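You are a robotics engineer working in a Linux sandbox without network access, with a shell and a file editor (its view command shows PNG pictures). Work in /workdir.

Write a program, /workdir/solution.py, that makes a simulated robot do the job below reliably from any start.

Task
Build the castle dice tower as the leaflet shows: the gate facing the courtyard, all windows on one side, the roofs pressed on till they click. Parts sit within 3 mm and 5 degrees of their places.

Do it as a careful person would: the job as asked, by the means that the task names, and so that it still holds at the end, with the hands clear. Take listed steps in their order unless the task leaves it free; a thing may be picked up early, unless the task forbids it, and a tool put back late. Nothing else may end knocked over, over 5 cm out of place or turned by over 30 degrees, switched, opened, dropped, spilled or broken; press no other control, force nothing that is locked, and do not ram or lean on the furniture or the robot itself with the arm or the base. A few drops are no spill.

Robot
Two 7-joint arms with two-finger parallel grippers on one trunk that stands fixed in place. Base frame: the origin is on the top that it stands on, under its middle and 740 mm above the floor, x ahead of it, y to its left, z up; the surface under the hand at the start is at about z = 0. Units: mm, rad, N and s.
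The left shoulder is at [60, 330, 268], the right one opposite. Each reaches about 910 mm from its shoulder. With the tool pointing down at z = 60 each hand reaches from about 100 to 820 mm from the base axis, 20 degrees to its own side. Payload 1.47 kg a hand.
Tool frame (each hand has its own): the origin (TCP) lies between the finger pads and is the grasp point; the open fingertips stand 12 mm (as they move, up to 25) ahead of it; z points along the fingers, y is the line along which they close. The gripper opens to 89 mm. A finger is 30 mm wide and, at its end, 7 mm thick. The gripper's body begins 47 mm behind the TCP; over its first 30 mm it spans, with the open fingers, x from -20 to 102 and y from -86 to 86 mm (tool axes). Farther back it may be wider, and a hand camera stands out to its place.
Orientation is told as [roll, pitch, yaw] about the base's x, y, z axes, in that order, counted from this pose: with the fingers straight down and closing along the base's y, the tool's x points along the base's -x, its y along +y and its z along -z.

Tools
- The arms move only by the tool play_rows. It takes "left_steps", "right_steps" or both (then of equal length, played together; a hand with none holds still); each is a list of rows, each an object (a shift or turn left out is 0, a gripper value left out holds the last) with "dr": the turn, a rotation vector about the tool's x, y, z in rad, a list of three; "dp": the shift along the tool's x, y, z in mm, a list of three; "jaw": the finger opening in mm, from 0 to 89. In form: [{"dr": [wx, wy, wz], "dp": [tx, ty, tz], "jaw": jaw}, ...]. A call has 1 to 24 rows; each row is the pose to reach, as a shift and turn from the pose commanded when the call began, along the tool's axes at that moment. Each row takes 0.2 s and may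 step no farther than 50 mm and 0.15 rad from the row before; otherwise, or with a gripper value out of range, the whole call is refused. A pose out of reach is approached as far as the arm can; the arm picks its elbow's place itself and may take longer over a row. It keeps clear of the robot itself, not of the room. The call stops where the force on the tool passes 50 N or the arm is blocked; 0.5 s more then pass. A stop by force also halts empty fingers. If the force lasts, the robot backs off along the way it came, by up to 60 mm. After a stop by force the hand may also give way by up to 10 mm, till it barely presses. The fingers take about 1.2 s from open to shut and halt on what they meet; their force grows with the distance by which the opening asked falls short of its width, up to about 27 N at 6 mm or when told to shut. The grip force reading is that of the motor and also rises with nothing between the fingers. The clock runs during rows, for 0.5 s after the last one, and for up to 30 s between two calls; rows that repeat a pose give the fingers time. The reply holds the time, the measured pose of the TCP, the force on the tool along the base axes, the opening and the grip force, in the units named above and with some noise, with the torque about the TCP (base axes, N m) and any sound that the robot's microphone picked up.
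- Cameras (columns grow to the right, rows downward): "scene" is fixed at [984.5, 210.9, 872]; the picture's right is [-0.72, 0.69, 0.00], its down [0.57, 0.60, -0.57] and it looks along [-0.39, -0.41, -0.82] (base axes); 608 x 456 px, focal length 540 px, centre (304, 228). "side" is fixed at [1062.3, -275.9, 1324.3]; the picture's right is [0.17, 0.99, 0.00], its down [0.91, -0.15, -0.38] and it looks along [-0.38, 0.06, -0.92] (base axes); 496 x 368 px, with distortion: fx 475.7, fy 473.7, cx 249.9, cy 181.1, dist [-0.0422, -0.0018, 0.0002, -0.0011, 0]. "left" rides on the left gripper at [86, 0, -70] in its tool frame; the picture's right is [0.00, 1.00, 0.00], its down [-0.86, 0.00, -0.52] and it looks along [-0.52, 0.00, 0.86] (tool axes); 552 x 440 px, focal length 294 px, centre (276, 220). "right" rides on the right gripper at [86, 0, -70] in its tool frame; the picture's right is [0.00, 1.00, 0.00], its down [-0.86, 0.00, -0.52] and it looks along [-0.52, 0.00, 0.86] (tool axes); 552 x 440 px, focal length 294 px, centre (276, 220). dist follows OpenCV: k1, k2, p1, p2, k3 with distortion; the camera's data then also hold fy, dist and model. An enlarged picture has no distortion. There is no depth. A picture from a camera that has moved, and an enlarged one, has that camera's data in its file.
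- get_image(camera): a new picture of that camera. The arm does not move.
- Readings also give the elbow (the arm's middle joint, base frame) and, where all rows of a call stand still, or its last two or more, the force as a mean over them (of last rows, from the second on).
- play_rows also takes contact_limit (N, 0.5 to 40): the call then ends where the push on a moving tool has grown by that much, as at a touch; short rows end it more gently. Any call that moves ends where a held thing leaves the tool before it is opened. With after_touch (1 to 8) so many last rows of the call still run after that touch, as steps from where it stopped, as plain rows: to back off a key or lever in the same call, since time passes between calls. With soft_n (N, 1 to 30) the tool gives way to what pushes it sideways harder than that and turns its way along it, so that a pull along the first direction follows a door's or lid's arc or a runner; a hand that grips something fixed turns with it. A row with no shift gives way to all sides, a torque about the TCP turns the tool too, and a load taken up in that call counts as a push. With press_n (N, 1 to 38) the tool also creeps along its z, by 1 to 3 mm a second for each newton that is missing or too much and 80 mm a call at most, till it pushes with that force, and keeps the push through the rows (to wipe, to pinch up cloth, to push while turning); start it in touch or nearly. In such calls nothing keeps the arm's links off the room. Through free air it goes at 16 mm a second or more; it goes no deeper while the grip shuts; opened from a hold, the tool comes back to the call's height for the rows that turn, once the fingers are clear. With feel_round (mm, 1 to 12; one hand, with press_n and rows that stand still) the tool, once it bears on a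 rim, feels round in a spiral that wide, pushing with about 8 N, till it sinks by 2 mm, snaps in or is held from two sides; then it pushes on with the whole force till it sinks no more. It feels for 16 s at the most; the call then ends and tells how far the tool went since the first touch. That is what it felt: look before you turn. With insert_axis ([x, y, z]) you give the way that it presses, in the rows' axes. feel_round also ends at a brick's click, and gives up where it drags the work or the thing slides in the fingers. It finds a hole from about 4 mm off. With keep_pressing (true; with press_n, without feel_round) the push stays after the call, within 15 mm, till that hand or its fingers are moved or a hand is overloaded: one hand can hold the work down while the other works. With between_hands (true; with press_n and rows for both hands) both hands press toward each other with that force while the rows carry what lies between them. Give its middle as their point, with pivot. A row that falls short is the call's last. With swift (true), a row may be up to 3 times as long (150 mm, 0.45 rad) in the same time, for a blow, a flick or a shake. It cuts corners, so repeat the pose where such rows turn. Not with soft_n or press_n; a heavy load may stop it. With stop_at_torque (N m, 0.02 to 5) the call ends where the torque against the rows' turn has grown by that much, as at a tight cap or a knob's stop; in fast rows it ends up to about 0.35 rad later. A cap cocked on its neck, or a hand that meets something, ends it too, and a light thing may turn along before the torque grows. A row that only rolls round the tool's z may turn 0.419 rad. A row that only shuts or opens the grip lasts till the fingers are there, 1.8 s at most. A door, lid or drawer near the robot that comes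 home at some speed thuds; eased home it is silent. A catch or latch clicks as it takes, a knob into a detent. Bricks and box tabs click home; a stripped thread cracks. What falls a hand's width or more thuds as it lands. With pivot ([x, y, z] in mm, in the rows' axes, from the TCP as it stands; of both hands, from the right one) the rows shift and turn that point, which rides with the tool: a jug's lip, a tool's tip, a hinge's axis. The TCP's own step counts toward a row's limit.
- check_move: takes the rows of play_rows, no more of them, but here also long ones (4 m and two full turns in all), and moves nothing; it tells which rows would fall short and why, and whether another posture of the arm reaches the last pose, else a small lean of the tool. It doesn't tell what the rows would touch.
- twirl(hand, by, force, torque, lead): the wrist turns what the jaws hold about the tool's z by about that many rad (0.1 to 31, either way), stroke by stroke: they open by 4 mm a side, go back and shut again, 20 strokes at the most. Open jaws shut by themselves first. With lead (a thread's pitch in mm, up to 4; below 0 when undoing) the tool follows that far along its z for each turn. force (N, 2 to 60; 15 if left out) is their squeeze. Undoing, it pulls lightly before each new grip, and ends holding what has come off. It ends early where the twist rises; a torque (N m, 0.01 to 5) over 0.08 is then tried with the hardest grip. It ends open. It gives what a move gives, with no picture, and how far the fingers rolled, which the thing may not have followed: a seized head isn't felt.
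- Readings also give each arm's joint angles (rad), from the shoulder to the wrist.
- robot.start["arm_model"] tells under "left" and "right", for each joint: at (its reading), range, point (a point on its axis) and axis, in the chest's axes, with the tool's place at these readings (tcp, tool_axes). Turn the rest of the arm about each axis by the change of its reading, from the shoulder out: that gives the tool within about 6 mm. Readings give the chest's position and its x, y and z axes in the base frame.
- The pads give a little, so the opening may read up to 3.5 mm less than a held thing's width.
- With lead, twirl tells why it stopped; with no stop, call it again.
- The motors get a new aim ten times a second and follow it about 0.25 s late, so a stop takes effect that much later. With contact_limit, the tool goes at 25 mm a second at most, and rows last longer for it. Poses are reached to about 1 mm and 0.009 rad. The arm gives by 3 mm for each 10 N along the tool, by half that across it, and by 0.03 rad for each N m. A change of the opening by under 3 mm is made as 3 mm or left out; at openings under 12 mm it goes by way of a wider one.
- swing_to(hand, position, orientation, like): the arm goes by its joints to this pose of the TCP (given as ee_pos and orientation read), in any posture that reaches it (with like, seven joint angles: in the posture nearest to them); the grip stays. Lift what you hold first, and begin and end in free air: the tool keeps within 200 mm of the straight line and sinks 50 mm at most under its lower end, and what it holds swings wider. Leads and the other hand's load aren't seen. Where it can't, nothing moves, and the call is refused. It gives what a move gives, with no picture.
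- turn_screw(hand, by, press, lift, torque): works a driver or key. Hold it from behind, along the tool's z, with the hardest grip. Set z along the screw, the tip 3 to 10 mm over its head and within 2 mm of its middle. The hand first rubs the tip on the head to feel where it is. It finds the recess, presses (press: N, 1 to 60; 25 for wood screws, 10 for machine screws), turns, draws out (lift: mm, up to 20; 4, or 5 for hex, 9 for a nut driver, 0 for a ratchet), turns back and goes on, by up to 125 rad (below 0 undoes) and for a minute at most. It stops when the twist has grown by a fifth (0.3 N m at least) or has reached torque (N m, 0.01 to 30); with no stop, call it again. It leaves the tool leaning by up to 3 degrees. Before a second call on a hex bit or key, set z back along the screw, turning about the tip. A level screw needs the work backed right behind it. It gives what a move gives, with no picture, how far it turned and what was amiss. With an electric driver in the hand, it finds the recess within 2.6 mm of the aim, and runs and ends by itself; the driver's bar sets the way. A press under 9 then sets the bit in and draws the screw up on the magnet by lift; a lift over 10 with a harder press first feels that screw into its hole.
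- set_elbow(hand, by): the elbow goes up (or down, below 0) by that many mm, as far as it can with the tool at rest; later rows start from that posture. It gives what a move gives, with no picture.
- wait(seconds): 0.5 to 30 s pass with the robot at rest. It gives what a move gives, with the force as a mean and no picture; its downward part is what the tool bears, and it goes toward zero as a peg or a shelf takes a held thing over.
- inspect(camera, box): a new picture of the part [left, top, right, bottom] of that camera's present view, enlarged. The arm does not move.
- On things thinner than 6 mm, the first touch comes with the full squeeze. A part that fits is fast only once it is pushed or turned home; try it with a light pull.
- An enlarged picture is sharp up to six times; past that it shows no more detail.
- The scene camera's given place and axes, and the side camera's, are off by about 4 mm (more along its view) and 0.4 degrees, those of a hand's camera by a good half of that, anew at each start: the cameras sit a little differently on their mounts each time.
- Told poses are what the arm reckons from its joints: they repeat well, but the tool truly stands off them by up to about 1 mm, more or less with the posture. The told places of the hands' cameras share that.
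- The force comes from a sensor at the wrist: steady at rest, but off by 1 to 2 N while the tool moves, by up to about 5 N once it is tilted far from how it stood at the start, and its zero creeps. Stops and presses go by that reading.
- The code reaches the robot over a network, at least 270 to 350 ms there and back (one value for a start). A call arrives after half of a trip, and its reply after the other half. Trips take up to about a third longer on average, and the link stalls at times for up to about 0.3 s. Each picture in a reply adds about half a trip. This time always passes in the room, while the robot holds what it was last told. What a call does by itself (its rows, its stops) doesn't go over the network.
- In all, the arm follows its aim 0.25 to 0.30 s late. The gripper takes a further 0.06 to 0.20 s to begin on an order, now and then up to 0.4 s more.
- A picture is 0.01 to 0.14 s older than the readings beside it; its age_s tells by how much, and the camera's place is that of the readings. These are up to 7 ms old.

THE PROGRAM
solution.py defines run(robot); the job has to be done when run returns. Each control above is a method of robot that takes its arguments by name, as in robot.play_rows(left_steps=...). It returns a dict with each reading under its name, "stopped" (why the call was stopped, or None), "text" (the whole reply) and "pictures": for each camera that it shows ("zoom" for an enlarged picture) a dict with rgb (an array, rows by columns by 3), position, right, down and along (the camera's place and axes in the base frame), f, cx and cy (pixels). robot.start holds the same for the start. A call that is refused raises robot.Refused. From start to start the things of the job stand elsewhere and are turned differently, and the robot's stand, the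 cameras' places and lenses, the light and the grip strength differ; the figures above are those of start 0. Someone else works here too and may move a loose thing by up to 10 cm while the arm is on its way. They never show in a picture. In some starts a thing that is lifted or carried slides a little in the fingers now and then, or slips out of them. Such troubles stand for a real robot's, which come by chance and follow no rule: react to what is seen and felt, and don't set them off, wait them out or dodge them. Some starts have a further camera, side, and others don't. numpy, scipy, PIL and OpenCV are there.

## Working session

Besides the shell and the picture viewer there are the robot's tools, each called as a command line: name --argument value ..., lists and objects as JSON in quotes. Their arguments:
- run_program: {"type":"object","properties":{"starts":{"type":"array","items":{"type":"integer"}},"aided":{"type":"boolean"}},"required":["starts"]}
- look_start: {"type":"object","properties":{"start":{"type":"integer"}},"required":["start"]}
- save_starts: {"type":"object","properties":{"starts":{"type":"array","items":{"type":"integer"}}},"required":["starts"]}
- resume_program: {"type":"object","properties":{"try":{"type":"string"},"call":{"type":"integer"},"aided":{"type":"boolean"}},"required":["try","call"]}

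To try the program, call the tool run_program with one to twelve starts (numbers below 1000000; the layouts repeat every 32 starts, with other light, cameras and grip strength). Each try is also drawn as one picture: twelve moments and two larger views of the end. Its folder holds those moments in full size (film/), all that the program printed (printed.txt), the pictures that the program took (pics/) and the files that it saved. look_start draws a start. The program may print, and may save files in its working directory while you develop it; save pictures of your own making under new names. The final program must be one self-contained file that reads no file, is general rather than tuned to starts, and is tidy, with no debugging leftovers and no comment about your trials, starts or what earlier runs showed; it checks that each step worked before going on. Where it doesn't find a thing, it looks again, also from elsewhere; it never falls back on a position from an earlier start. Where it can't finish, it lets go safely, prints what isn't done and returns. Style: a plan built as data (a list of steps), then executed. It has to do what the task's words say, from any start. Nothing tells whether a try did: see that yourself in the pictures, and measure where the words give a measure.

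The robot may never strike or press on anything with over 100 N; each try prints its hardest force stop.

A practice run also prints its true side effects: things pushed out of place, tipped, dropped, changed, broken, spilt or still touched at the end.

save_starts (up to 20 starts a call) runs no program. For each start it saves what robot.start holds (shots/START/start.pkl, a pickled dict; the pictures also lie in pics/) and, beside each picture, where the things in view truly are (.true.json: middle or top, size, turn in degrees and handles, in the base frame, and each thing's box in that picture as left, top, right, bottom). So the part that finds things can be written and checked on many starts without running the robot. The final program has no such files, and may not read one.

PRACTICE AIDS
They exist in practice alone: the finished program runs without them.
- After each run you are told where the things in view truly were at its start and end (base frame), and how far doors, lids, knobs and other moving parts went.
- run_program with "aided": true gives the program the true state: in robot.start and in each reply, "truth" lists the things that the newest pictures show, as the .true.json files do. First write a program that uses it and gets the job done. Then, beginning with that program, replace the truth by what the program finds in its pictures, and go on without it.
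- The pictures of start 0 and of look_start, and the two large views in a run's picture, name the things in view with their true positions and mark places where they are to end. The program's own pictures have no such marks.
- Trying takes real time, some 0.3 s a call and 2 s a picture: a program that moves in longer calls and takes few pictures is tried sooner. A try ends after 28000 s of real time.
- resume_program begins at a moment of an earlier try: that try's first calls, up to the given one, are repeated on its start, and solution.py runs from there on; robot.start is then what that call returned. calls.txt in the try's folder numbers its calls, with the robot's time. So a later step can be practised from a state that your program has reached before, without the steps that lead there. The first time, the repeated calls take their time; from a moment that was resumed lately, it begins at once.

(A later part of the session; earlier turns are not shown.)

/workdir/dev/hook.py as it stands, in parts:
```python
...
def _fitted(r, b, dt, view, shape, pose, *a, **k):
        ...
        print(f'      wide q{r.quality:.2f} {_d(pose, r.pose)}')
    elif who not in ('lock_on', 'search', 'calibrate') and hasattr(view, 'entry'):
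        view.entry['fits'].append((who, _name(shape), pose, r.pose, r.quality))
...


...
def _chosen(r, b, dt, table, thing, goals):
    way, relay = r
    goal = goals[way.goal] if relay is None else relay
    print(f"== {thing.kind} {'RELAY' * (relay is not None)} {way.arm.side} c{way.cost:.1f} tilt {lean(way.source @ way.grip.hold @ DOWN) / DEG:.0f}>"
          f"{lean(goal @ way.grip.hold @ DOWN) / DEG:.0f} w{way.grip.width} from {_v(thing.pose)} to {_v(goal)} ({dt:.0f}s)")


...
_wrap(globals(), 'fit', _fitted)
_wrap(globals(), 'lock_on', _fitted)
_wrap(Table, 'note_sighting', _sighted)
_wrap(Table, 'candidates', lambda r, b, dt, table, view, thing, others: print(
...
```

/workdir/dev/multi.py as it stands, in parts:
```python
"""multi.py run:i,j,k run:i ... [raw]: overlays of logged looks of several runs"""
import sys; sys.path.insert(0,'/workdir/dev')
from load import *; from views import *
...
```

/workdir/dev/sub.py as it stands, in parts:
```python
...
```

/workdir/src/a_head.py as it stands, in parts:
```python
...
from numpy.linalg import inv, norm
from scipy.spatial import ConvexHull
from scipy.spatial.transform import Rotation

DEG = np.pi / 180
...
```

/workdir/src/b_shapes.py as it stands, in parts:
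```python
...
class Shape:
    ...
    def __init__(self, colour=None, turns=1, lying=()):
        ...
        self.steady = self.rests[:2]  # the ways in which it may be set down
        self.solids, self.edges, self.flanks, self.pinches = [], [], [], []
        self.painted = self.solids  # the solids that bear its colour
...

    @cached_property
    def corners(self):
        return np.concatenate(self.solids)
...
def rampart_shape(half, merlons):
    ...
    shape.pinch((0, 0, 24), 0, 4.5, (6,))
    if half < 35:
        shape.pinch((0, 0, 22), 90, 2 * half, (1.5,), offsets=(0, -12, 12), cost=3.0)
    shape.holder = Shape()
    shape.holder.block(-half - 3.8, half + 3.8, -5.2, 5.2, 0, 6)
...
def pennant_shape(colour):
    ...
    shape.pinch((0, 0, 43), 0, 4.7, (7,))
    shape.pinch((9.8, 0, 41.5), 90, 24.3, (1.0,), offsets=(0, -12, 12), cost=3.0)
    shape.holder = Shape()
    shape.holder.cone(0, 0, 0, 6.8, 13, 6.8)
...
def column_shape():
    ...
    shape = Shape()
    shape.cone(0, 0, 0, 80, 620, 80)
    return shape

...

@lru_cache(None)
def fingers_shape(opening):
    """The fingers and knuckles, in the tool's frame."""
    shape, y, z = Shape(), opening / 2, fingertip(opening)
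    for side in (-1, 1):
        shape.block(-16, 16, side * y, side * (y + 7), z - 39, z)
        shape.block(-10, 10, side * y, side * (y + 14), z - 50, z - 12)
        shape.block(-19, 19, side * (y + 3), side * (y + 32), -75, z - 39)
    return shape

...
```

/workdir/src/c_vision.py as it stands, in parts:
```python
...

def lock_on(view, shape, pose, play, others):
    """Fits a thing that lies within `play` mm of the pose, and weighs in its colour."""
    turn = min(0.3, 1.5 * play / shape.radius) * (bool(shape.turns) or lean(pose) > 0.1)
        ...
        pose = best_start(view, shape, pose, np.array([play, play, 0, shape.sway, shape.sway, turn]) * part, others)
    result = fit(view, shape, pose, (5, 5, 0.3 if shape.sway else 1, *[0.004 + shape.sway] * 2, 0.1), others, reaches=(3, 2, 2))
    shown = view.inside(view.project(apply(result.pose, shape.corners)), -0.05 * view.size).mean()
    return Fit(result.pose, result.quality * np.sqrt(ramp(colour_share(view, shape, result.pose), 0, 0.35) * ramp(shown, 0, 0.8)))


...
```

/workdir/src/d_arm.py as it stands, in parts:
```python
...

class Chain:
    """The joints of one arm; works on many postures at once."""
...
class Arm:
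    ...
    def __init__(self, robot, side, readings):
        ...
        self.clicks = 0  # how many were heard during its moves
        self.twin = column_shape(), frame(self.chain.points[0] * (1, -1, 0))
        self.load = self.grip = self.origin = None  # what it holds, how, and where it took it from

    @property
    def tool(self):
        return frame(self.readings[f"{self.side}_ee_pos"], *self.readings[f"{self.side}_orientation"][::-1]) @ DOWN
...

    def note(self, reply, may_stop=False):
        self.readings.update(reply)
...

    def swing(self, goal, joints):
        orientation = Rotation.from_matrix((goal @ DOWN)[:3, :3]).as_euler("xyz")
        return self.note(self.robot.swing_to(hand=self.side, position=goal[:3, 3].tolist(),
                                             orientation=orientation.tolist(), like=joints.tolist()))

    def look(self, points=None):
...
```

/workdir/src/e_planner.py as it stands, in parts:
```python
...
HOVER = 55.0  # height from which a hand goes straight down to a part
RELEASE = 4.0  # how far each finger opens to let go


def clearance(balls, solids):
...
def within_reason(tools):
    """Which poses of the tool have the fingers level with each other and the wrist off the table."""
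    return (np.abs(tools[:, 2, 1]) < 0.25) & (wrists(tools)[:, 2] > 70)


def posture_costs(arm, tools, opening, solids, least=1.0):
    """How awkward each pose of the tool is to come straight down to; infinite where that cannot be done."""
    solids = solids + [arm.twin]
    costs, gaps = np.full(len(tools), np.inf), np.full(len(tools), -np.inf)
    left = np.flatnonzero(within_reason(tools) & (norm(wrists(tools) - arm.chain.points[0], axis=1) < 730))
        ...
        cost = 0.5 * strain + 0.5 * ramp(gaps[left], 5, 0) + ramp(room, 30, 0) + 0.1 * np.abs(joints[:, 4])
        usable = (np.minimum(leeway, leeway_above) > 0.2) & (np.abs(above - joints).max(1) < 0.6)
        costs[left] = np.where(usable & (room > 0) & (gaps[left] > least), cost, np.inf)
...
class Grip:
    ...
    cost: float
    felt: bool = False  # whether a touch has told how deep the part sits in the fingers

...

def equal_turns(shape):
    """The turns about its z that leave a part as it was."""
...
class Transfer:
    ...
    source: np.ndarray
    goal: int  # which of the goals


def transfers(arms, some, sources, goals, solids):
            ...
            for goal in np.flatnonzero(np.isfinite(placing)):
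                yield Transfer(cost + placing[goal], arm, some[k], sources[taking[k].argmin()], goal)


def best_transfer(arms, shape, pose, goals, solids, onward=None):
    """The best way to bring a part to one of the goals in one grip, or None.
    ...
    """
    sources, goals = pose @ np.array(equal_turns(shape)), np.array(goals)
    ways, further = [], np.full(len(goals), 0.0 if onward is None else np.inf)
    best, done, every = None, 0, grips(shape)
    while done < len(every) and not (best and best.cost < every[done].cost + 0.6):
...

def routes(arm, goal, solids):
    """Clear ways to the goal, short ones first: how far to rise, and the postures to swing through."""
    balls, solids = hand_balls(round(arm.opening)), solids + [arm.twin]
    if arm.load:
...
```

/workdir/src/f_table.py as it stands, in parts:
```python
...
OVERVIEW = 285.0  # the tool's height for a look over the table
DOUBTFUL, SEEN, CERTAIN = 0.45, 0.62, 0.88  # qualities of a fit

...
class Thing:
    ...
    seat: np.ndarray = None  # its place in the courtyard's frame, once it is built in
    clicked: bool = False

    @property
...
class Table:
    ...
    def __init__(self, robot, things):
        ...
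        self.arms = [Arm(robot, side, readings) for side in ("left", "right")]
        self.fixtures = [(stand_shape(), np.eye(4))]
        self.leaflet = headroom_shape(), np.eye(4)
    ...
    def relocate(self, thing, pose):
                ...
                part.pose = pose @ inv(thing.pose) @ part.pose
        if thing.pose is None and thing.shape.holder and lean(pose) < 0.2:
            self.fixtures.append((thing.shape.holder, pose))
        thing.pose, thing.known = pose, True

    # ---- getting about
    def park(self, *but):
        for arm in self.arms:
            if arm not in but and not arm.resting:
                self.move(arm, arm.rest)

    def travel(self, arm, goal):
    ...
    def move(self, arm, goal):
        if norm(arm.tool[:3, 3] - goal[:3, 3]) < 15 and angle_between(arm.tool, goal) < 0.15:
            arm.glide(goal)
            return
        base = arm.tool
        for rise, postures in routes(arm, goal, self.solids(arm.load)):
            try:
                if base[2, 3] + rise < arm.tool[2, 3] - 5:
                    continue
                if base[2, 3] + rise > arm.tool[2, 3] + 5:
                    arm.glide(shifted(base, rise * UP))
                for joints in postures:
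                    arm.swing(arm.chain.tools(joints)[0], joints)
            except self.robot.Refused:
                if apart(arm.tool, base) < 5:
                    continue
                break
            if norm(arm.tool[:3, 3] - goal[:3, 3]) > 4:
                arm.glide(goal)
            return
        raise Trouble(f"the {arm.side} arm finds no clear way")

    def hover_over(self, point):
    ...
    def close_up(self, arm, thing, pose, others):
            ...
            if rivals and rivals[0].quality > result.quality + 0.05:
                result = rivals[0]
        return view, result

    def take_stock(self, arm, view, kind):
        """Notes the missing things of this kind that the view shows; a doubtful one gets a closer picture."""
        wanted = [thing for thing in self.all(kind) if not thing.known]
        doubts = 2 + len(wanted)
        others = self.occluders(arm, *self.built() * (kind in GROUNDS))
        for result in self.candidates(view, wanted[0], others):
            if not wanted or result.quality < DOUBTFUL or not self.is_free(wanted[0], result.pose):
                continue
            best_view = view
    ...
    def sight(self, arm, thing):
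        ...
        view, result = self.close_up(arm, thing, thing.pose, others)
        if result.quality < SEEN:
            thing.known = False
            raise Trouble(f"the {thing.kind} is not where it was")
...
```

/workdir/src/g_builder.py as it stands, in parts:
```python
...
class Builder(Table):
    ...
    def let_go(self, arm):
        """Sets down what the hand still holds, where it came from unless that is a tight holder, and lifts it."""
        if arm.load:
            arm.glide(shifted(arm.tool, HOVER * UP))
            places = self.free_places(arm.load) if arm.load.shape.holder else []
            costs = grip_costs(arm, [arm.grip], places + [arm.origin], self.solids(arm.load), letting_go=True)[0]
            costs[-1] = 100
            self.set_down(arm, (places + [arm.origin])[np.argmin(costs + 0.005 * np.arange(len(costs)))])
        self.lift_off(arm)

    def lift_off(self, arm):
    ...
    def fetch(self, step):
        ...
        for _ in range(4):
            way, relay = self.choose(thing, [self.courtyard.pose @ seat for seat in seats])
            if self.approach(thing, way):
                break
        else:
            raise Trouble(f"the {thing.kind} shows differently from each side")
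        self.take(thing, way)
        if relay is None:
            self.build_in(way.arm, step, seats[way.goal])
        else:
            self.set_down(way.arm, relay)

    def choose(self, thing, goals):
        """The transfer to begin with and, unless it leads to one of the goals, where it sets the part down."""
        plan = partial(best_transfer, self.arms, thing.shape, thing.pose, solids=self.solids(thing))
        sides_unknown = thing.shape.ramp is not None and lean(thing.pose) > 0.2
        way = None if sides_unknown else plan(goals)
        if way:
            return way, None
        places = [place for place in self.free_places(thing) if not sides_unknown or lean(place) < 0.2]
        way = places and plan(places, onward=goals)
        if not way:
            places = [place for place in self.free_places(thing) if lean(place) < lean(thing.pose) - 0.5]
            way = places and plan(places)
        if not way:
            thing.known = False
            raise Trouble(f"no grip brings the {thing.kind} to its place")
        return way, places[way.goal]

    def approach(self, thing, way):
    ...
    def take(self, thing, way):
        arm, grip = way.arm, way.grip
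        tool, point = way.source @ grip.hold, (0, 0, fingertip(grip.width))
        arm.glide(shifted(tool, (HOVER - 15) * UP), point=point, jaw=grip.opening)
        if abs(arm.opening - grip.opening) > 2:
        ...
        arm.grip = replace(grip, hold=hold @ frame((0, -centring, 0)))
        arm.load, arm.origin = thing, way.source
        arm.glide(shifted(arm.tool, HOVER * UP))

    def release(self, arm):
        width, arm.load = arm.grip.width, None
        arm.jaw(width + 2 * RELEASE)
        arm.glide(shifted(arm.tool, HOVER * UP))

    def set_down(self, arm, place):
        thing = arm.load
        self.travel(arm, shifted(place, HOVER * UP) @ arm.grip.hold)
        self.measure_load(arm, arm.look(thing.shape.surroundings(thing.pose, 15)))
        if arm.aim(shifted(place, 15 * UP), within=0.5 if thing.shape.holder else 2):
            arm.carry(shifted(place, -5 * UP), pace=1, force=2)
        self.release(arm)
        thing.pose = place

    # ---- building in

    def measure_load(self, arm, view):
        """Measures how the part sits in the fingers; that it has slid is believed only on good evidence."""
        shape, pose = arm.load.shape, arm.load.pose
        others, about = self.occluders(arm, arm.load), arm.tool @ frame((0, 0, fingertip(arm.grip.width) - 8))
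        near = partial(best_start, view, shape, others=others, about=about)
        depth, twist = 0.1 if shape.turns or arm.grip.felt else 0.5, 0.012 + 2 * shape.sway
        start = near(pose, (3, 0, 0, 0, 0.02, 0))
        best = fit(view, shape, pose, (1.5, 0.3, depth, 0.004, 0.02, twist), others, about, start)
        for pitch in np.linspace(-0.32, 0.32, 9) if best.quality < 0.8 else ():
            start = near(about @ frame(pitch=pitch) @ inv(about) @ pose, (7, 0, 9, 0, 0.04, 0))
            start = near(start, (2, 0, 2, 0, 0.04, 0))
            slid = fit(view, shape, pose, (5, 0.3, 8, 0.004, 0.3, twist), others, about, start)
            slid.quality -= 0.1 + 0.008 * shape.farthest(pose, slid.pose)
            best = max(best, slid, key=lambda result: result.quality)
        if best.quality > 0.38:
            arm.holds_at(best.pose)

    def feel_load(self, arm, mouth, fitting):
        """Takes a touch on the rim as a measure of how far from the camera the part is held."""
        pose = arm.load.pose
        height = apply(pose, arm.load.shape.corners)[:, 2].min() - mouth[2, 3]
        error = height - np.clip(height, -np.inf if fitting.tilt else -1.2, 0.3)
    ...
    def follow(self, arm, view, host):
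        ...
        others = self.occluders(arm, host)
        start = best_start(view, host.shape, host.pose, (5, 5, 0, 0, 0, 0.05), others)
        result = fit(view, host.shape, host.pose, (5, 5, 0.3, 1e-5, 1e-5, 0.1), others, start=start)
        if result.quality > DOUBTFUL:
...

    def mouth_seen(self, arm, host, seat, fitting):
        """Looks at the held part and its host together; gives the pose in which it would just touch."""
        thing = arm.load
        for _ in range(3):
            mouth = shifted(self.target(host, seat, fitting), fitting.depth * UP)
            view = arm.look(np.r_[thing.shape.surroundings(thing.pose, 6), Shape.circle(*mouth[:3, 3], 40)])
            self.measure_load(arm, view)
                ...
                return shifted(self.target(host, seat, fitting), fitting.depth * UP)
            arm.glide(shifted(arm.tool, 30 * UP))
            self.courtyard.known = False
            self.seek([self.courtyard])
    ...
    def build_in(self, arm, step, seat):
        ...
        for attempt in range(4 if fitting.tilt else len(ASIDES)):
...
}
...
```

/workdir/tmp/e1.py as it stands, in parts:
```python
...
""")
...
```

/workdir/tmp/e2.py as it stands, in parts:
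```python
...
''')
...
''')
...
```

```bash
cd /workdir && cp -r src tmp/src_017 && cat > tmp/e.py <<'E'
import sys; sys.path.insert(0,'/workdir/dev')
from sub import sub
sub('a_head.py','from scipy.spatial import ConvexHull\n','from scipy.spatial import ConvexHull\nfrom scipy.spatial.distance import cdist\n')
sub('b_shapes.py',
'self.solids, self.edges, self.flanks, self.pinches = [], [], [], []','self.solids, self.edges, self.flanks, self.pinches, self.nips = [], [], [], [], []',
'''    @cached_property
    def corners(self):''','''    def nip(self, point, yaw, width, cost=0.0):
        """A place to take it by its edges when it lies flat; from a cost of 2 on, it leaves no room for a second hand."""
        self.nips += [(frame(point) @ inv(rest) @ frame(yaw=yaw * DEG), width, cost) for rest in self.rests[1:]]

    @cached_property
    def corners(self):''',
'''    if half < 35:
        shape.pinch((0, 0, 22), 90, 2 * half, (1.5,), offsets=(0, -12, 12), cost=3.0)
''','''    for x in np.linspace(-1, 1, 7) * (half - 10):
        shape.nip((x, 0, 17), 0, 34, cost=0.0 if abs(x) > 35 else 2 + abs(x) / 50)
    for z in (17, 11, 23) if half < 35 else ():
        shape.nip((0, 0, z), 90, 2 * half, cost=abs(z - 17) / 12)
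''',
'''    shape.pinch((9.8, 0, 41.5), 90, 24.3, (1.0,), offsets=(0, -12, 12), cost=3.0)
''','''    for z, cost in ((11, 0.0), (6, 0.3), (15, 0.3)):
        shape.nip((0, 0, z), 90, 4.7, cost)
    shape.nip((9.8, 0, 42), 90, 24.3, cost=2.5)
''',
'''    shape.cone(0, 0, 0, 80, 620, 80)
''','''    shape.cone(0, 0, 0, 85, 130, 85)
    shape.cone(0, 0, 130, 140, 620, 140)
''')
sub('c_vision.py',
'''    result = fit(view, shape, pose, (5, 5, 0.3 if shape.sway else 1, *[0.004 + shape.sway] * 2, 0.1), others, reaches=(3, 2, 2))
    shown = view.inside(view.project(apply(result.pose, shape.corners)), -0.05 * view.size).mean()
    return Fit(result.pose, result.quality * np.sqrt(ramp(colour_share(view, shape, result.pose), 0, 0.35) * ramp(shown, 0, 0.8)))
''','''    freedom = (5, 5, 0.3 if shape.sway else 1, 0.004 + shape.sway, 0.004 + shape.sway, 0.1)
    return weighed(view, shape, fit(view, shape, pose, freedom, others, reaches=(3, 2, 2)))


def lock_on_askew(view, shape, pose, others):
    """Fits a thing that lies about there, but propped up on something."""
    about, ground, results = level_frame(shape, pose), apply(pose, shape.corners)[:, 2].min(), []
    tilts = [(0, 0)] + [tilt for size in (0.22, 0.5) for tilt in Shape.circle(0, 0, 0, size, 8)[:, :2]]
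    for pitch, roll in tilts:
        start = shape.stood(about @ frame(pitch=pitch, roll=roll) @ inv(about) @ pose, ground)
        middle = apply(start, shape.middle)
        start = shifted(start, view.on_level(view.project(about[:3, 3]), middle[2]) - middle)
        start = best_start(view, shape, start, (5, 5, 0, 0, 0, 0.15), others)
        results.append(fit(view, shape, start, (5, 5, 5, 0.2, 0.2, 0.2), others, reaches=(9, 6, 4, 3, 2)))
    best = max(results, key=lambda result: result.quality)
    return weighed(view, shape, fit(view, shape, best.pose, (5, 5, 5, 0.2, 0.2, 0.2), others))
''',
'''def lock_on(view, shape, pose, play, others):
    """Fits a thing that lies within `play` mm of the pose, and weighs in its colour."""''','''def weighed(view, shape, result):
    """The fit, marked down where the thing lacks its colour or is cut off by the picture's border."""
    shown = view.inside(view.project(apply(result.pose, shape.corners)), -0.05 * view.size).mean()
    support = ramp(colour_share(view, shape, result.pose), 0, 0.35) * ramp(shown, 0, 0.8)
    return Fit(result.pose, result.quality * np.sqrt(support))


def lock_on(view, shape, pose, play, others):
    """Fits a thing that lies within `play` mm of the pose."""''')
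sub('d_arm.py',
'''class Chain:''','''class Balls:
    """Stands in for a shape where only clearances count."""

    def __init__(self, balls):
        self.centres, self.radii = balls[:, :3], balls[:, 3]
        self.corners = np.r_[self.centres - self.radii[:, None], self.centres + self.radii[:, None]]

    def distance(self, points):
        return (cdist(points, self.centres) - self.radii).min(1)


class Chain:''',
'''        self.load = self.grip = self.origin = None  # what it holds, how, and where it took it from
''','''        self.load = self.grip = self.origin = None  # what it holds, how, and where it took it from
        self.goal = self.rest
        self.shunned = []  # goals at which something went wrong
''',
'''    def note(self, reply, may_stop=False):''','''    def bulk(self, joints, opening):
        """The room that the other arm has to leave to this one in a posture, as a shape and its pose."""
        hand = carried(self.chain.tools(joints), hand_balls(round(opening)))[0]
        balls = np.r_[hand, self.chain.body(joints)[0]]
        balls[:, 3] *= np.where(balls[:, 3] > 15, 1.3, 1)
        return Balls(balls), np.eye(4)

    def note(self, reply, may_stop=False):''',
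'''    def swing(self, goal, joints):
        orientation = Rotation.from_matrix((goal @ DOWN)[:3, :3]).as_euler("xyz")
        return self.note(self.robot.swing_to(hand=self.side, position=goal[:3, 3].tolist(),
                                             orientation=orientation.tolist(), like=joints.tolist()))
''','''    def swing(self, joints, halvings=3):
        """Goes by its joints to the posture; a swing that is refused is made in two halves."""
        goal = self.chain.tools(joints)[0]
        orientation = Rotation.from_matrix((goal @ DOWN)[:3, :3]).as_euler("xyz")
        try:
            self.note(self.robot.swing_to(hand=self.side, position=goal[:3, 3].tolist(),
                                          orientation=orientation.tolist(), like=joints.tolist()))
        except self.robot.Refused:
            if not halvings:
                raise
            self.swing((self.joints + joints) / 2, halvings - 1)
            self.swing(joints, halvings - 1)
''')
sub('e_planner.py',
'''    """Which poses of the tool have the fingers level with each other and the wrist off the table."""
    return (np.abs(tools[:, 2, 1]) < 0.25) & (wrists(tools)[:, 2] > 70)
''','''    """Which poses of the tool have the wrist off the table and, unless high up, the fingers about level."""
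    return ((np.abs(tools[:, 2, 1]) < 0.25) | (tools[:, 2, 3] > MEETING_HEIGHT)) & (wrists(tools)[:, 2] > 70)
''',
'''RELEASE = 4.0  # how far each finger opens to let go
''','''RELEASE = 4.0  # how far each finger opens to let go
MEETING_HEIGHT = 250.0  # where one hand passes a part to the other
''',
'''        usable = ''','''        for goal in arm.shunned:
            near = norm(tools[left, :3, 3] + HOVER * UP - goal[:3, 3], axis=1) < 35
            cost += near * ((tools[left, :3, :3] * goal[:3, :3]).sum((1, 2)) > 2.7)
        usable = ''',
'''    felt: bool = False''','''    dig: float = 0.0  # how much deeper the fingertips go in the end, to the ground itself
    felt: bool = False''',
'''def equal_turns(shape):''','''@lru_cache(None)
def nips(shape):
    """The ways to hold a flat part by its edges, the plainest first."""
    found = [Grip(nip @ frame(yaw=flip) @ DOWN @ frame((0, 0, -fingertip(width))), width, slack, cost + (slack < 5), 3.0)
             for (nip, width, cost), flip, slack in product(shape.nips, (0, np.pi), (5, 2.5))]
    return sorted(found, key=lambda grip: grip.cost)


def equal_turns(shape):''',
'''    goal: int  # which of the goals
''','''    goal: int  # which of the goals
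    end: np.ndarray  # that goal
''',
'sources[taking[k].argmin()], goal)','sources[taking[k].argmin()], goal, goals[goal])',
'''def best_transfer(arms, shape, pose, goals, solids, onward=None):''','''def best_transfer(arms, shape, pose, goals, solids, onward=None, holds=grips):''',
'None, 0, grips(shape)','None, 0, holds(shape)',
'''def routes(arm, goal, solids):''','''def best_handover(arms, shape, pose, goals, solids):
    """Two transfers for a flat part: one hand nips it and holds it upright in the air, the other takes it on."""
    spots = product((430, 520), (-120, 0, 120), (MEETING_HEIGHT + 5, MEETING_HEIGHT + 70))
    meetings = np.array([frame(spot, yaw) for spot, yaw in product(spots, np.arange(0, 360, 30) * DEG)])
    some = [grip for grip in nips(shape) if grip.cost < 2]
    firsts = list(transfers(arms, some, pose @ np.array(equal_turns(shape)), meetings, solids))
    pairs = []
    for giver, taker in (arms, arms[::-1]):
        if best_transfer([taker], shape, meetings[len(meetings) // 2], goals, solids) is None:
            continue
        toward = taker.chain.points[0] - giver.chain.points[0]
        ranked = sorted((first for first in firsts if first.arm is giver),
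                        key=lambda first: first.cost - (first.end @ first.grip.hold)[:3, 2] @ toward / 500)
        for first in ranked[:12]:
            joints, _ = giver.chain.solve((first.end @ first.grip.hold)[None])
            second = best_transfer([taker], shape, first.end, goals, solids + [giver.bulk(joints, first.grip.width)])
            if second:
                pairs.append([first, second])
                break
    return min(pairs, key=lambda pair: pair[0].cost + pair[1].cost, default=None)


def routes(arm, goal, solids):''')
sub('f_table.py',
'DOUBTFUL, SEEN, CERTAIN = 0.45, 0.62, 0.88','FAINT, DOUBTFUL, SEEN, GOOD, CERTAIN = 0.33, 0.45, 0.62, 0.72, 0.88',
'''        if norm(arm.tool[:3, 3] - goal[:3, 3]) < 15 and angle_between(arm.tool, goal) < 0.15:
            arm.glide(goal)
            return
        base = arm.tool
        for rise, postures in routes(arm, goal, self.solids(arm.load)):
            try:
                if base[2, 3] + rise < arm.tool[2, 3] - 5:
                    continue
                if base[2, 3] + rise > arm.tool[2, 3] + 5:
                    arm.glide(shifted(base, rise * UP))
                for joints in postures:
                    arm.swing(arm.chain.tools(joints)[0], joints)
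            except self.robot.Refused:
                if apart(arm.tool, base) < 5:
                    continue
                break
            if norm(arm.tool[:3, 3] - goal[:3, 3]) > 4:
                arm.glide(goal)
            return
        raise Trouble(f"the {arm.side} arm finds no clear way")
''','''        arm.goal = goal
        if norm(arm.tool[:3, 3] - goal[:3, 3]) > 15 or angle_between(arm.tool, goal) > 0.15:
            busy = [other.bulk(other.joints, other.opening) for other in self.arms if other is not arm]
            rise, postures = next(routes(arm, goal, self.solids(arm.load) + busy), (0, None))
            if not postures:
                raise Trouble(f"the {arm.side} arm finds no clear way")
            if rise:
                arm.glide(shifted(arm.tool, rise * UP))
            for joints in postures:
                arm.swing(joints)
        if norm(arm.tool[:3, 3] - goal[:3, 3]) > 4 or angle_between(arm.tool, goal) > 0.03:
            arm.glide(goal)
''',
'''                result = rivals[0]
        return view, result
''','''                result = rivals[0]
        if FAINT / 2 < result.quality < GOOD:
            askew = lock_on_askew(view, thing.shape, result.pose, others)
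            lowest = apply(askew.pose, thing.shape.corners)[:, 2].min() - self.ground(askew.pose[:3, 3])
            if askew.quality > max(result.quality + 0.12, GOOD) and -6 < lowest < 16:
                result = askew
        return view, result
''',
'''            if not wanted or result.quality < DOUBTFUL or not self.is_free(wanted[0], result.pose):
''','''            if not wanted or result.quality < FAINT or not self.is_free(wanted[0], result.pose):
''',
'''        if result.quality < SEEN:
            thing.known = False''','''        if result.quality < (DOUBTFUL if thing.shape.farthest(thing.pose, result.pose) < 3 else SEEN):
            thing.known = False''')
sub('g_builder.py',
'''                for arm in self.arms:
                    self.attempt(self.let_go, arm)
''','''                for arm in self.arms:
                    arm.shunned.append(arm.goal)
                    self.attempt(self.let_go, arm)
''',
'''            way, relay = self.choose(thing, [self.courtyard.pose @ seat for seat in seats])
            if self.approach(thing, way):
                break
        else:
            raise Trouble(f"the {thing.kind} shows differently from each side")
        self.take(thing, way)
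        if relay is None:
            self.build_in(way.arm, step, seats[way.goal])
        else:
            self.set_down(way.arm, relay)
''','''            ways, final = self.choose(thing, [self.courtyard.pose @ seat for seat in seats])
            if not ways:
                self.drag(thing)
                raise Trouble(f"no grip suited the {thing.kind} where it lay")
            if self.approach(thing, ways[0]):
                break
        else:
            raise Trouble(f"the {thing.kind} shows differently from each side")
        first, last = ways[0], ways[-1]
        self.take(thing, first)
        first.arm.glide(shifted(first.arm.tool, HOVER * UP))
        if last is not first:
            self.hand_over(thing, first, last)
        if final:
            self.build_in(last.arm, step, seats[last.goal])
        else:
            self.set_down(last.arm, last.end)
''',
'''        """The transfer to begin with and, unless it leads to one of the goals, where it sets the part down."""
        plan = partial(best_transfer, self.arms, thing.shape, thing.pose, solids=self.solids(thing))
        sides_unknown = thing.shape.ramp is not None and lean(thing.pose) > 0.2
        way = None if sides_unknown else plan(goals)
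        if way:
            return way, None
        places = [place for place in self.free_places(thing) if not sides_unknown or lean(place) < 0.2]
        way = places and plan(places, onward=goals)
        if not way:
            places = [place for place in self.free_places(thing) if lean(place) < lean(thing.pose) - 0.5]
            way = places and plan(places)
        if not way:
            thing.known = False
            raise Trouble(f"no grip brings the {thing.kind} to its place")
        return way, places[way.goal]
''','''        """The transfers to make now, and whether they end at one of the goals or only at a better place."""
        shape, solids, places = thing.shape, self.solids(thing), self.free_places(thing)
        plan = partial(best_transfer, self.arms, shape, thing.pose, solids=solids)
        if shape.nips and abs(thing.pose[2, 1]) > 0.75:
            pair = best_handover(self.arms, shape, thing.pose, goals, solids)
            if pair:
                return pair, True
            way = plan([place for place in places if apart(place, thing.pose) > 50], holds=nips)
            return [way] if way else [], False
        sides_unknown = shape.ramp is not None and lean(thing.pose) > 0.6
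        way = None if sides_unknown else plan(goals)
        if way:
            return [way], True
        way = (plan([place for place in places if not sides_unknown or lean(place) < 0.2], onward=goals)
               or plan([place for place in places if lean(place) < lean(thing.pose) - 0.5]))
        return [way] if way else [], False
''',
'''        tool, point = way.source @ grip.hold, (0, 0, fingertip(grip.width))
''','''        tool, point = way.source @ grip.hold @ frame((0, 0, grip.dig)), (0, 0, fingertip(grip.width))
''',
'''        arm.load, arm.origin = thing, way.source
        arm.glide(shifted(arm.tool, HOVER * UP))
''','''        arm.load, arm.origin = thing, way.source

    def hand_over(self, thing, first, second):
        """The first hand holds the part up, the second takes it, and the first draws back."""
        giver, taker = first.arm, second.arm
        self.travel(giver, first.end @ giver.grip.hold)
        self.measure_load(giver, giver.look(thing.shape.surroundings(thing.pose, 15)))
        second.source = thing.pose @ inv(first.end) @ second.source
        taker.jaw(second.grip.opening)
        self.move(taker, shifted(second.source @ second.grip.hold, HOVER * UP))
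        self.take(thing, second)
        giver.load, taker.origin = None, None
        giver.jaw(first.grip.width + 2 * RELEASE)
        giver.glide(giver.tool @ frame((0, 0, -80)))

    def fingertips_over(self, tip, solids):
        """Shuts the hand that best reaches the point and brings it above; gives the arm and its pose in touch."""
        tools = np.array([frame(tip, yaw, tilt) @ DOWN @ frame((0, 0, -fingertip(0)))
                          for yaw, tilt in product(np.arange(0, 360, 15) * DEG, (0, -0.2, 0.2))])
        costs = np.array([posture_costs(arm, tools, 0, solids) + arm.resting
                          + [0.3 * angle_between(arm.tool, tool) + 10 * lean(tool @ DOWN) for tool in tools]
                          for arm in self.arms])
        if not np.isfinite(costs.min()):
            raise Trouble("no hand reaches it with its fingertips")
        which, how = np.unravel_index(costs.argmin(), costs.shape)
        arm, tool = self.arms[which], tools[how]
        if arm.opening > 2:
            arm.jaw(0)
        self.travel(arm, shifted(tool, HOVER * UP))
        return arm, tool

    def drag(self, thing):
        """Draws a part toward more room, with the shut fingertips on top of it."""
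        corners, solids = apply(thing.pose, thing.shape.corners), self.solids(thing)
        shifts = Shape.circle(0, 0, 0, 40, 16)
        room = [sum(np.clip(np.min([shape.distance(apply(inv(pose), corners + share * shift + 3 * UP))
                                    for shape, pose in solids], axis=0), -5, 15).mean() for share in (0.3, 0.6, 1))
                for shift in shifts]
        thing.known = False
        arm, tool = self.fingertips_over(np.r_[thing.middle[:2], corners[:, 2].max() + 3], solids)
        arm.glide(shifted(tool, 5 * UP))
        if arm.glide(shifted(tool, -20 * UP), pace=1, contact_limit=3)["stopped"]:
            shift = shifts[np.argmax(room)] @ arm.tool[:3, :3]
            arm.bear_down([{"dp": (shift * k / 16).tolist()} for k in range(1, 17)], 4, soft_n=8)
        arm.glide(shifted(arm.tool, HOVER * UP))
''',
'''        tip = apply(roof.pose, roof.shape.corners[:, 2].max() * UP)
        tools = np.array([frame(tip, yaw, tilt) @ DOWN @ frame((0, 0, -fingertip(0)))
                          for yaw, tilt in product(np.arange(0, 360, 15) * DEG, (0, -0.2, 0.2))])
        costs = np.array([posture_costs(arm, tools, 0, self.solids(*self.all(step.kind))) + arm.resting
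                          + [0.3 * angle_between(arm.tool, tool) + 10 * lean(tool @ DOWN) for tool in tools]
                          for arm in self.arms])
        if not np.isfinite(costs.min()):
            raise Trouble("no hand reaches the roof's tip")
        which, how = np.unravel_index(costs.argmin(), costs.shape)
        arm, tool = self.arms[which], tools[how]
        if arm.opening > 2:
            arm.jaw(0)
        self.travel(arm, shifted(tool, 25 * UP))
''','''        tip = apply(roof.pose, roof.shape.corners[:, 2].max() * UP)
        arm, tool = self.fingertips_over(tip, self.solids(*self.all(step.kind)))
''',
'''            places = self.free_places(arm.load) if arm.load.shape.holder else []
            costs = grip_costs(arm, [arm.grip], places + [arm.origin], self.solids(arm.load), letting_go=True)[0]
            costs[-1] = 100
            self.set_down(arm, (places + [arm.origin])[np.argmin(costs + 0.005 * np.arange(len(costs)))])
''','''            places = self.free_places(arm.load) if arm.load.shape.holder else []
            lifted = [shifted(place, arm.grip.dig * UP) for place in places] + [arm.origin]
            costs = grip_costs(arm, [arm.grip], lifted, self.solids(arm.load), letting_go=True)[0]
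            costs[-1] = 100
            self.set_down(arm, (places + [arm.origin])[np.argmin(costs + 0.005 * np.arange(len(costs)))])
''',
'giver.load, taker.origin = None, None','giver.load, taker.origin = None, thing.berth',
'''        start = best_start(view, host.shape, host.pose, (5, 5, 0, 0, 0, 0.05), others)
''','''        from_aside = abs(view.eye[2] - host.middle[2]) < 0.4 * norm(view.eye - host.middle)
        start = best_start(view, host.shape, host.pose, (5, 5, 1.5 * from_aside, 0, 0, 0.05), others)
''',
'''    def mouth_seen(self, arm, host, seat, fitting):
        """Looks at the held part and its host together; gives the pose in which it would just touch."""
        thing = arm.load
        for _ in range(3):
            mouth = shifted(self.target(host, seat, fitting), fitting.depth * UP)
''','''    def mouth_seen(self, arm, host, seat, fitting, height=None):
        """Looks at the held part and its host together; gives the pose in which it would just touch."""
        thing = arm.load
        for _ in range(3):
            mouth = shifted(self.target(host, seat, fitting), fitting.depth * UP)
            if height:
                arm.carry(shifted(mouth, height * UP))
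''',
'''            if fitting.tilt or not attempt:
                mouth = self.mouth_seen(arm, host, seat, fitting)
            if not fitting.tilt:
                arm.carry(shifted(mouth, 8 * UP))
                mouth = self.mouth_seen(arm, host, seat, fitting)
''','''            for height in (None,) if fitting.tilt else (8,) if attempt else (22, 8):
                mouth = self.mouth_seen(arm, host, seat, fitting, height)
''',
'arm.glide(shifted(arm.tool, 30 * UP))\n            self.courtyard.known','arm.glide(shifted(arm.tool, HOVER * UP))\n            self.courtyard.known')
sub('f_table.py',
'''    clicked: bool = False
''','''    berth: np.ndarray = None  # its pose in the holder that it came in
    clicked: bool = False
''',
'''            self.fixtures.append((thing.shape.holder, pose))
''','''            thing.berth = pose
            self.fixtures.append((thing.shape.holder, pose))
''')
sub('e_planner.py','''    sources, goals = pose @ np.array(equal_turns(shape)), np.array(goals)
''','''    sources, goals = pose @ np.array(equal_turns(shape)), np.reshape(goals, (-1, 4, 4))
''')
E
python tmp/e.py && dev/mk.sh; cat dev/views.py
```

```text
import pickle,cv2,numpy as np
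def view_of(M,e):
    return M.View(dict(f=e['f'],cx=e['cx'],cy=e['cy'],rgb=cv2.imdecode(e['png'],1)),e['pose'],e['mat'])
KIND={'courtyard':'courtyard','gatehouse':'gatehouse','beige':'beige storey','purple':'purple storey','crown':'crown','long':'long rampart','short':'short rampart','pillar':'pillar','red':'red pennant','yellow':'yellow pennant','roof':'roof'}
def kind_of(t): return [v for k,v in KIND.items() if k in t['name'].split()][0]
def true_pose(M,t):
    k=kind_of(t); sh=M.SHAPES[k]; yaw=np.radians(t['yaw'])
    if k=='short rampart': yaw+=np.pi/2
    rot=M.frame(yaw=yaw)
    if t['tilt']>20: rot=M.frame(yaw=yaw)@M.frame(pitch=np.radians(t['tilt']))
    return M.shifted(rot,np.array(t['centre'])-M.apply(rot,sh.middle))
```

```bash
cd /workdir && cat > tmp/e.py <<'E'
import sys; sys.path.insert(0,'/workdir/dev')
from sub import sub
sub('d_arm.py',
'''        self.twin = column_shape(), frame(self.chain.points[0] * (1, -1, 0))
''','''        self.twin = []  # the room that the other arm takes up while it is parked
''',
'''    def note(self, reply, may_stop=False):''','''    def parked_bulk(self):
        joints, _ = self.chain.solve(self.rest[None])
        return [self.bulk(joints, 89), (column_shape(), frame(self.chain.points[0] * (1, 1, 0)))]

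    def note(self, reply, may_stop=False):''')
sub('e_planner.py','    solids = solids + [arm.twin]\n','    solids = solids + arm.twin\n','hand_balls(round(arm.opening)), solids + [arm.twin]','hand_balls(round(arm.opening)), solids + arm.twin')
sub('f_table.py',
'''        self.fixtures = [''','''        self.arms[0].twin, self.arms[1].twin = self.arms[1].parked_bulk(), self.arms[0].parked_bulk()
        self.fixtures = [''',
'for other in self.arms if other is not arm]','for other in self.arms if not (other is arm or other.resting)]',
'its pose in the holder that it came in','where it was first seen',
'''        if thing.pose is None and thing.shape.holder and lean(pose) < 0.2:
            thing.berth = pose
            self.fixtures.append((thing.shape.holder, pose))
''','''        if thing.pose is None:
            thing.berth = pose
            if thing.shape.holder and lean(pose) < 0.2:
                self.fixtures.append((thing.shape.holder, pose))
''')
sub('g_builder.py','''        if arm.load:
            arm.glide(shifted(arm.tool, HOVER * UP))
''','''        if arm.load:
''')
s=open('/workdir/dev/hook.py').read()
s=s.replace('''    way, relay = r
    goal = goals[way.goal] if relay is None else relay
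    print(f"== {thing.kind} {'RELAY' * (relay is not None)} {way.arm.side} c{way.cost:.1f} tilt {lean(way.source @ way.grip.hold @ DOWN) / DEG:.0f}>"
          f"{lean(goal @ way.grip.hold @ DOWN) / DEG:.0f} w{way.grip.width} from {_v(thing.pose)} to {_v(goal)} ({dt:.0f}s)")
''','''    ways, final = r
    if not ways:
        print(f"== {thing.kind} NO WAY w0 from {_v(thing.pose)} ({dt:.0f}s)")
    for way in ways:
        print(f"== {thing.kind} {'RELAY' * (not final)}{'HAND' * (len(ways) > 1)} {way.arm.side} c{way.cost:.1f} tilt {lean(way.source @ way.grip.hold @ DOWN) / DEG:.0f}>"
              f"{lean(way.end @ way.grip.hold @ DOWN) / DEG:.0f} w{way.grip.width} from {_v(way.source)} to {_v(way.end)} ({dt:.0f}s)")
''')
s=s.replace("('lock_on', 'search', 'calibrate')","('lock_on', 'search', 'calibrate', 'lock_on_askew')")
s=s.replace("_wrap(globals(), 'lock_on', _fitted)","_wrap(globals(), 'lock_on', _fitted)\n_wrap(globals(), 'lock_on_askew', _fitted)")
open('/workdir/dev/hook.py','w').write(s)
E
python tmp/e.py && dev/mk.sh
cat > dev/offline.py <<'E'
"""a Builder set up from the truth of a saved start, for planning without the robot"""
import sys; sys.path.insert(0,'/workdir/dev')
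from load import *; from views import *
M=load(); globals().update({k:v for k,v in vars(M).items() if not k.startswith('__')})
np.set_printoptions(precision=2,suppress=True,linewidth=200)
LEAF=pickle.load(open('/workdir/tmp/leaf.pkl','rb'))
class R: pass
def builder(s):
    r=R(); r.start=start(s)
    b=Builder(r,[Thing(kind,home) for home,kinds in KIT.items() for kind in kinds])
    for t in truth(s):
        k=kind_of(t); p=true_pose(M,t)
        if t['tilt']>20: p=SHAPES[k].stood(p,4)
        th=[x for x in b.all(k) if not x.known]
        if th: b.relocate(th[0],p)
    def mean(*kinds): return np.mean([t.pose[:3,3] for t in b.known() if t.kind in kinds],0)
    lr=b.all('long rampart')[0].pose; h=heading(lr)
    sr=b.all('short rampart')[0].pose[:3,3]; d=(sr-mean('long rampart'))[:2]; 
    if d@[np.cos(h),np.sin(h)]<0: h+=np.pi
    b.relocate(b.all('white tray')[0],frame(sr*(1,1,0),h)@frame((-80,90,0)))
    b.relocate(b.all('orange tray')[0],frame(mean('gatehouse','crown','beige storey','purple storey')*(1,1,0),heading(b.all('crown')[0].pose)))
    b.leaflet=(LEAFLETS[0],LEAF[s][0]) if s!=25 else (LEAFLETS[1],frame((334,-117,0),44*DEG))
    return b
def desc(ways,final):
    if not ways: return 'NONE'
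    return ('' if final else 'RELAY ')+'+'.join(f"{w.arm.side[0]} c{w.cost:.1f} t{lean(w.source@w.grip.hold@DOWN)/DEG:.0f}>{lean(w.end@w.grip.hold@DOWN)/DEG:.0f}" for w in ways)
def simulate(b,mess=None,quiet=True):
    out=[]
    for step in PLAN:
        if step.action!='fetch': continue
        while b.left_of(step):
            loose=[t for t in b.all(step.kind) if t.seat is None and t.known]
            if not loose: out.append(step.kind+' unseen'); break
            t=max(loose,key=lambda t:round(lean(t.pose)))
            tag=mess(b,t) if mess else ''
            seats=[seat@turn for seat in b.left_of(step) for turn in equal_turns(t.shape)]
            ds=[]; t0=time.time(); L='L'*int(lean(t.pose)>1); show=bool(tag)
            for k in range(4):
                ways,final=b.choose(t,[b.courtyard.pose@x for x in seats]); ds.append(desc(ways,final))
                show|=not final or ways[0].cost>1.5
                if not ways or final: break
                t.pose=ways[-1].end
            if show: out.append(f"{t.kind[:5]}{L}{tag or ''} {' / '.join(ds)} ({time.time()-t0:.0f}s)")
            t.seat=seats[ways[-1].goal if ways and final else 0]; t.pose=b.courtyard.pose@t.seat
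    return out
if __name__=='__main__':
    for s in map(int,sys.argv[1:]): print(s,' | '.join(simulate(builder(s))),flush=True)
E
export OMP_NUM_THREADS=1; (python dev/offline.py $(seq 0 15) > tmp/o1.txt 2>&1 &  python dev/offline.py $(seq 16 31) > tmp/o2.txt 2>&1; wait); cat tmp/o1.txt tmp/o2.txt
```

```text
0 roofL r c3.8 t35>82 (5s) | roofL r c4.1 t27>90 (4s)
1 roofL r c4.7 t35>82 (2s) | roof NONE (26s) | red p NONE (0s) | yello NONE (0s)
2 roofL l c3.7 t35>82 (3s)
3 roofL l c4.5 t12>105 (1s)
4 short NONE (0s) | roofL r c3.9 t20>98 (4s) | roofL l c4.0 t35>82 (2s)
5 roofL l c3.8 t27>90 (5s) | roofL l c4.1 t35>82 (2s)
6 roofL r c3.5 t35>82 (3s) | roofL l c4.0 t27>90 (2s)
7 roofL l c3.7 t35>82 (2s)
8 roofL l c3.7 t35>82 (3s)
9 roofL r c3.5 t35>82 (3s)
10 roofL l c3.7 t35>82 (3s) | roofL l c3.9 t35>82 (2s)
11 roofL l c4.1 t27>90 (3s) | roofL l c4.3 t35>82 (1s)
12 roofL l c3.7 t35>82 (2s)
13 roofL l c3.7 t35>82 (2s)
14 roofL r c3.5 t35>82 (6s) | roofL r c4.5 t27>90 (4s) | roof NONE (28s) | red p NONE (0s) | yello NONE (0s)
15 roofL r c3.7 t27>90 (5s)
16 roofL r c3.6 t35>82 (3s) | roofL r c4.8 t12>105 (3s)
17 short NONE (0s) | roofL l c4.3 t35>82 (1s)
18 short NONE (0s) | roofL l c3.7 t35>82 (4s)
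19 roofL r c4.3 t12>105 (2s) | roofL l c3.8 t35>82 (2s) | roof NONE (23s) | red p NONE (0s) | yello NONE (0s)
20 roofL l c4.0 t35>82 (2s)
21 roofL l c4.1 t19>98 (2s) | roofL r c3.9 t12>105 (3s)
22 roofL r c3.5 t35>82 (3s) | roofL r c3.6 t35>82 (2s)
23 roofL l c3.7 t35>82 (4s) | roofL l c4.0 t35>82 (2s)
24 short RELAY l c0.0 t0>0 / r c0.0 t0>0 (0s) | roofL l c4.2 t27>90 (3s)
25 roofL r c3.7 t35>82 (5s) | roofL l c3.6 t35>82 (3s) | roof NONE (28s) | red p NONE (0s) | yello NONE (0s)
26 short l c2.6 t30>30 (0s) | roofL l c3.7 t27>90 (5s)
27 roofL l c3.7 t35>82 (3s) | roofL r c3.8 t35>82 (2s)
28 roofL l c3.7 t35>82 (4s) | roofL l c3.9 t35>82 (1s) | roof NONE (23s) | red p NONE (0s) | yello NONE (0s)
29 short NONE (0s) | roofL l c4.0 t35>82 (4s)
30 roofL r c6.2 t14>112 (2s) | roof r c1.6 t8>8 (1s)
31 roofL l c3.8 t35>82 (2s) | roofL RELAY l c4.6 t14>3 / r c3.6 t34>82 (33s) | roof r c1.6 t8>8 (1s)
```

```bash
cd /workdir && cat > tmp/d1.py <<'E'
import sys; sys.path.insert(0,'dev')
from offline import *
b=builder(1)
for t in b.known(): print(t.kind,t.pose[:3,3],heading(t.pose)/DEG)
print(b.leaflet[1][:3,3],heading(b.leaflet[1])/DEG)
S=pickle.load(open('runs/017_start33/snaps.pkl','rb')); s=list(S.values())[0]
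for t in s['things']: print('  ',t['kind'],t['pose'][:3,3],heading(t['pose'])/DEG)
print(s['leaflet'])
for kind in ('red pennant','yellow pennant'):
  t=b.all(kind)[0]
  sol=[x for x in b.solids(t) if x[0] not in [SHAPES[k] for k in ('roof','pillar','long rampart','short rampart')]]
  for arm in b.arms:
    G=[g for g in grips(t.shape) if g.slack==6 and abs(g.hold[0,3]-0)<1e9]
    tw=arm.twin
    for name,arm.twin in (('both',tw),('col',tw[1:]),('bulk',tw[:1]),('none',[])):
        c=grip_costs(arm,G,[t.pose],sol,False)[:,0]
        print(kind,arm.side,name,sorted({(int(round(lean(t.pose@g.hold@DOWN)/DEG))*int(np.sign((t.pose@g.hold)[1,2]))) for g,x in zip(G,c) if np.isfinite(x)}))
    arm.twin=tw
E
OMP_NUM_THREADS=1 python tmp/d1.py
```

```text
courtyard [461. -43.   0.] 71.00000000000001
orange tray [ 675.5 -247.5    0. ] 131.0
purple storey [ 682. -163.    4.] 131.0
beige storey [ 760. -254.    4.] 131.0
gatehouse [ 591. -241.    4.] 131.0
crown [ 669.   -332.      4.48] 131.0
white tray [259.48 178.87   0.  ] 130.0
long rampart [354. 206.   4.] 130.0
long rampart [312. 171.   4.] 130.0
short rampart [277. 298.   4.] -49.99999999999999
roof [294.    96.     4.04] 130.0
roof [258.   138.     4.04] 130.0
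roof [201.86 162.22  16.93] -111.0
roof [187.   222.     4.04] 130.0
pillar [245.    48.     3.93] 130.0
pillar [210.    90.     3.93] 130.0
red pennant [170.26 136.54   4.  ] 130.0
yellow pennant [128.26 186.54   4.  ] 130.0
[ 321.59 -195.8     0.  ] 37.00535228295788
   courtyard [461.78 -43.15   0.15] 70.6918153984062
   orange tray [ 674.69 -248.91   -2.88] 40.75134492382682
   purple storey [ 682.05 -164.11    4.65] 130.6633610724366
   beige storey [ 760.15 -254.8     3.99] 130.73118112157562
   gatehouse [ 591.43 -242.1     4.33] -139.40652197981015
   crown [ 669.27 -332.83    4.15] 40.79276865320919
   white tray [252.36 178.48  -2.21] 40.44908366575494
   long rampart [355.27 205.19   3.88] 130.66167434163128
   long rampart [313.36 169.75   4.14] 130.05492706110437
   short rampart [277.19 296.57   3.43] 130.11333870334238
   roof [187.98 221.11   2.8 ] -1.0142781710073834
   roof [203.15 160.62  17.24] -111.51047572034719
   roof [259.76 137.22   4.17] 0.07251810049319182
   roof [295.31  95.49   4.22] -1.3801104634190144
   pillar [210.58  89.29   3.3 ] 40.4764361999546
   pillar [246.57  47.35   3.68] 40.063408387345994
   red pennant [173.38 134.64   4.02] 130.78723923868694
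   yellow pennant [131.34 183.98   4.08] 130.73303088746587
(0, array([[   0.8 ,   -0.6 ,    0.  ,  323.7 ],
       [   0.6 ,    0.8 ,    0.  , -184.89],
       [   0.  ,    0.  ,    1.  ,    0.  ],
       [   0.  ,    0.  ,    0.  ,    1.  ]]))
red pennant left both [15, 23, 30, 38, 45, 52]
red pennant left col [15, 23, 30, 38, 45, 52]
red pennant left bulk [15, 23, 30, 38, 45, 52]
red pennant left none [15, 23, 30, 38, 45, 52]
red pennant right both [-8, 0, 8, 15, 23, 30, 38, 45, 52, 60, 68, 75]
red pennant right col [-8, 0, 8, 15, 23, 30, 38, 45, 52, 60, 68, 75]
red pennant right bulk [-23, -15, -8, 0, 8, 15, 23, 30, 38, 45, 52, 60, 68, 75]
red pennant right none [-23, -15, -8, 0, 8, 15, 23, 30, 38, 45, 52, 60, 68, 75]
yellow pennant left both [30, 38, 45, 52]
yellow pennant left col [30, 38, 45, 52]
yellow pennant left bulk [30, 38, 45, 52]
yellow pennant left none [30, 38, 45, 52]
yellow pennant right both [23, 30, 38, 45, 52, 60, 68]
yellow pennant right col [23, 30, 38, 45, 52, 60, 68]
yellow pennant right bulk [-8, 0, 8, 15, 23, 30, 38, 45, 52, 60, 68]
yellow pennant right none [-8, 0, 8, 15, 23, 30, 38, 45, 52, 60, 68]
```

```bash
cd /workdir && sed -i 's|frame(sr\*(1,1,0),h)@frame((-80,90,0)))|frame(sr*(1,1,0),h)@frame((-75,95,0),np.pi/2))|; s|heading(b.all(.crown.)\[0\].pose)))|h+np.pi/2))|' dev/offline.py && cat > tmp/d1.py <<'E'
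import sys; sys.path.insert(0,'dev')
from offline import *
b=builder(4)
for t in b.known(): print(t.kind,t.pose[:3,3],heading(t.pose)/DEG)
t=b.all('short rampart')[0]
P=b.free_places(t); print(len(P),[p[:3,3] for p in P[::24]])
step=PLAN[1]; goals=[b.courtyard.pose@seat@turn for seat in b.left_of(step) for turn in equal_turns(t.shape)]
for arm in b.arms:
    G=grips(t.shape)[:40]
    print(arm.side,'take',grip_costs(arm,G,[t.pose],b.solids(t),False).min(),'goal',grip_costs(arm,G,goals,b.solids(t),True).min(),'places',grip_costs(arm,G,P,b.solids(t),True).min(0).reshape(-1,24).min(1))
print(simulate(b))
E
OMP_NUM_THREADS=1 python tmp/d1.py
```

```text
courtyard [ 587. -203.    0.] -86.0
orange tray [ 545.5 -492.5    0. ] 180.0
purple storey [ 605. -432.    4.] 89.99999999999999
beige storey [ 606. -552.    4.] 89.99999999999999
gatehouse [ 485. -433.    4.] 89.99999999999999
crown [ 486.   -553.      4.48] 89.99999999999999
white tray [555.  95.   0.] 179.99999999999997
long rampart [650.  50.   4.] 89.99999999999999
long rampart [595.  50.   4.] 89.99999999999999
short rampart [650. 170.   4.] -90.00000000000001
roof [533.     5.     4.04] 89.99999999999999
roof [525.05  78.86  16.93] 110.0
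roof [604.   125.45  16.93] -90.00000000000001
roof [533.   170.     4.04] 89.99999999999999
pillar [465.     0.     3.93] 89.99999999999999
pillar [465.    55.     3.93] 89.99999999999999
red pennant [465.   115.26   4.  ] 89.99999999999999
yellow pennant [465.   180.26   4.  ] 89.99999999999999
0 []Traceback (most recent call last):
  File "/workdir/tmp/d1.py", line 10, in <module>
    print(arm.side,'take',grip_costs(arm,G,[t.pose],b.solids(t),False).min(),'goal',grip_costs(arm,G,goals,b.solids(t),True).min(),'places',grip_costs(arm,G,P,b.solids(t),True).min(0).reshape(-1,24).min(1))
                                                                                                                                            ~~~~~~~~~~^^^^^^^^^^^^^^^^^^^^^^^^^^
  File "/workdir/tmp/_all.py", line 1169, in grip_costs
    tools = (np.array(poses) @ holds[:, None]).reshape(-1, 4, 4)
             ~~~~~~~~~~~~~~~~^~~~~~~~~~~~~~~~
ValueError: matmul: Input operand 1 has a mismatch in its core dimension 0, with gufunc signature (n?,k),(k,m?)->(n?,m?) (size 4 is different from 0)
```

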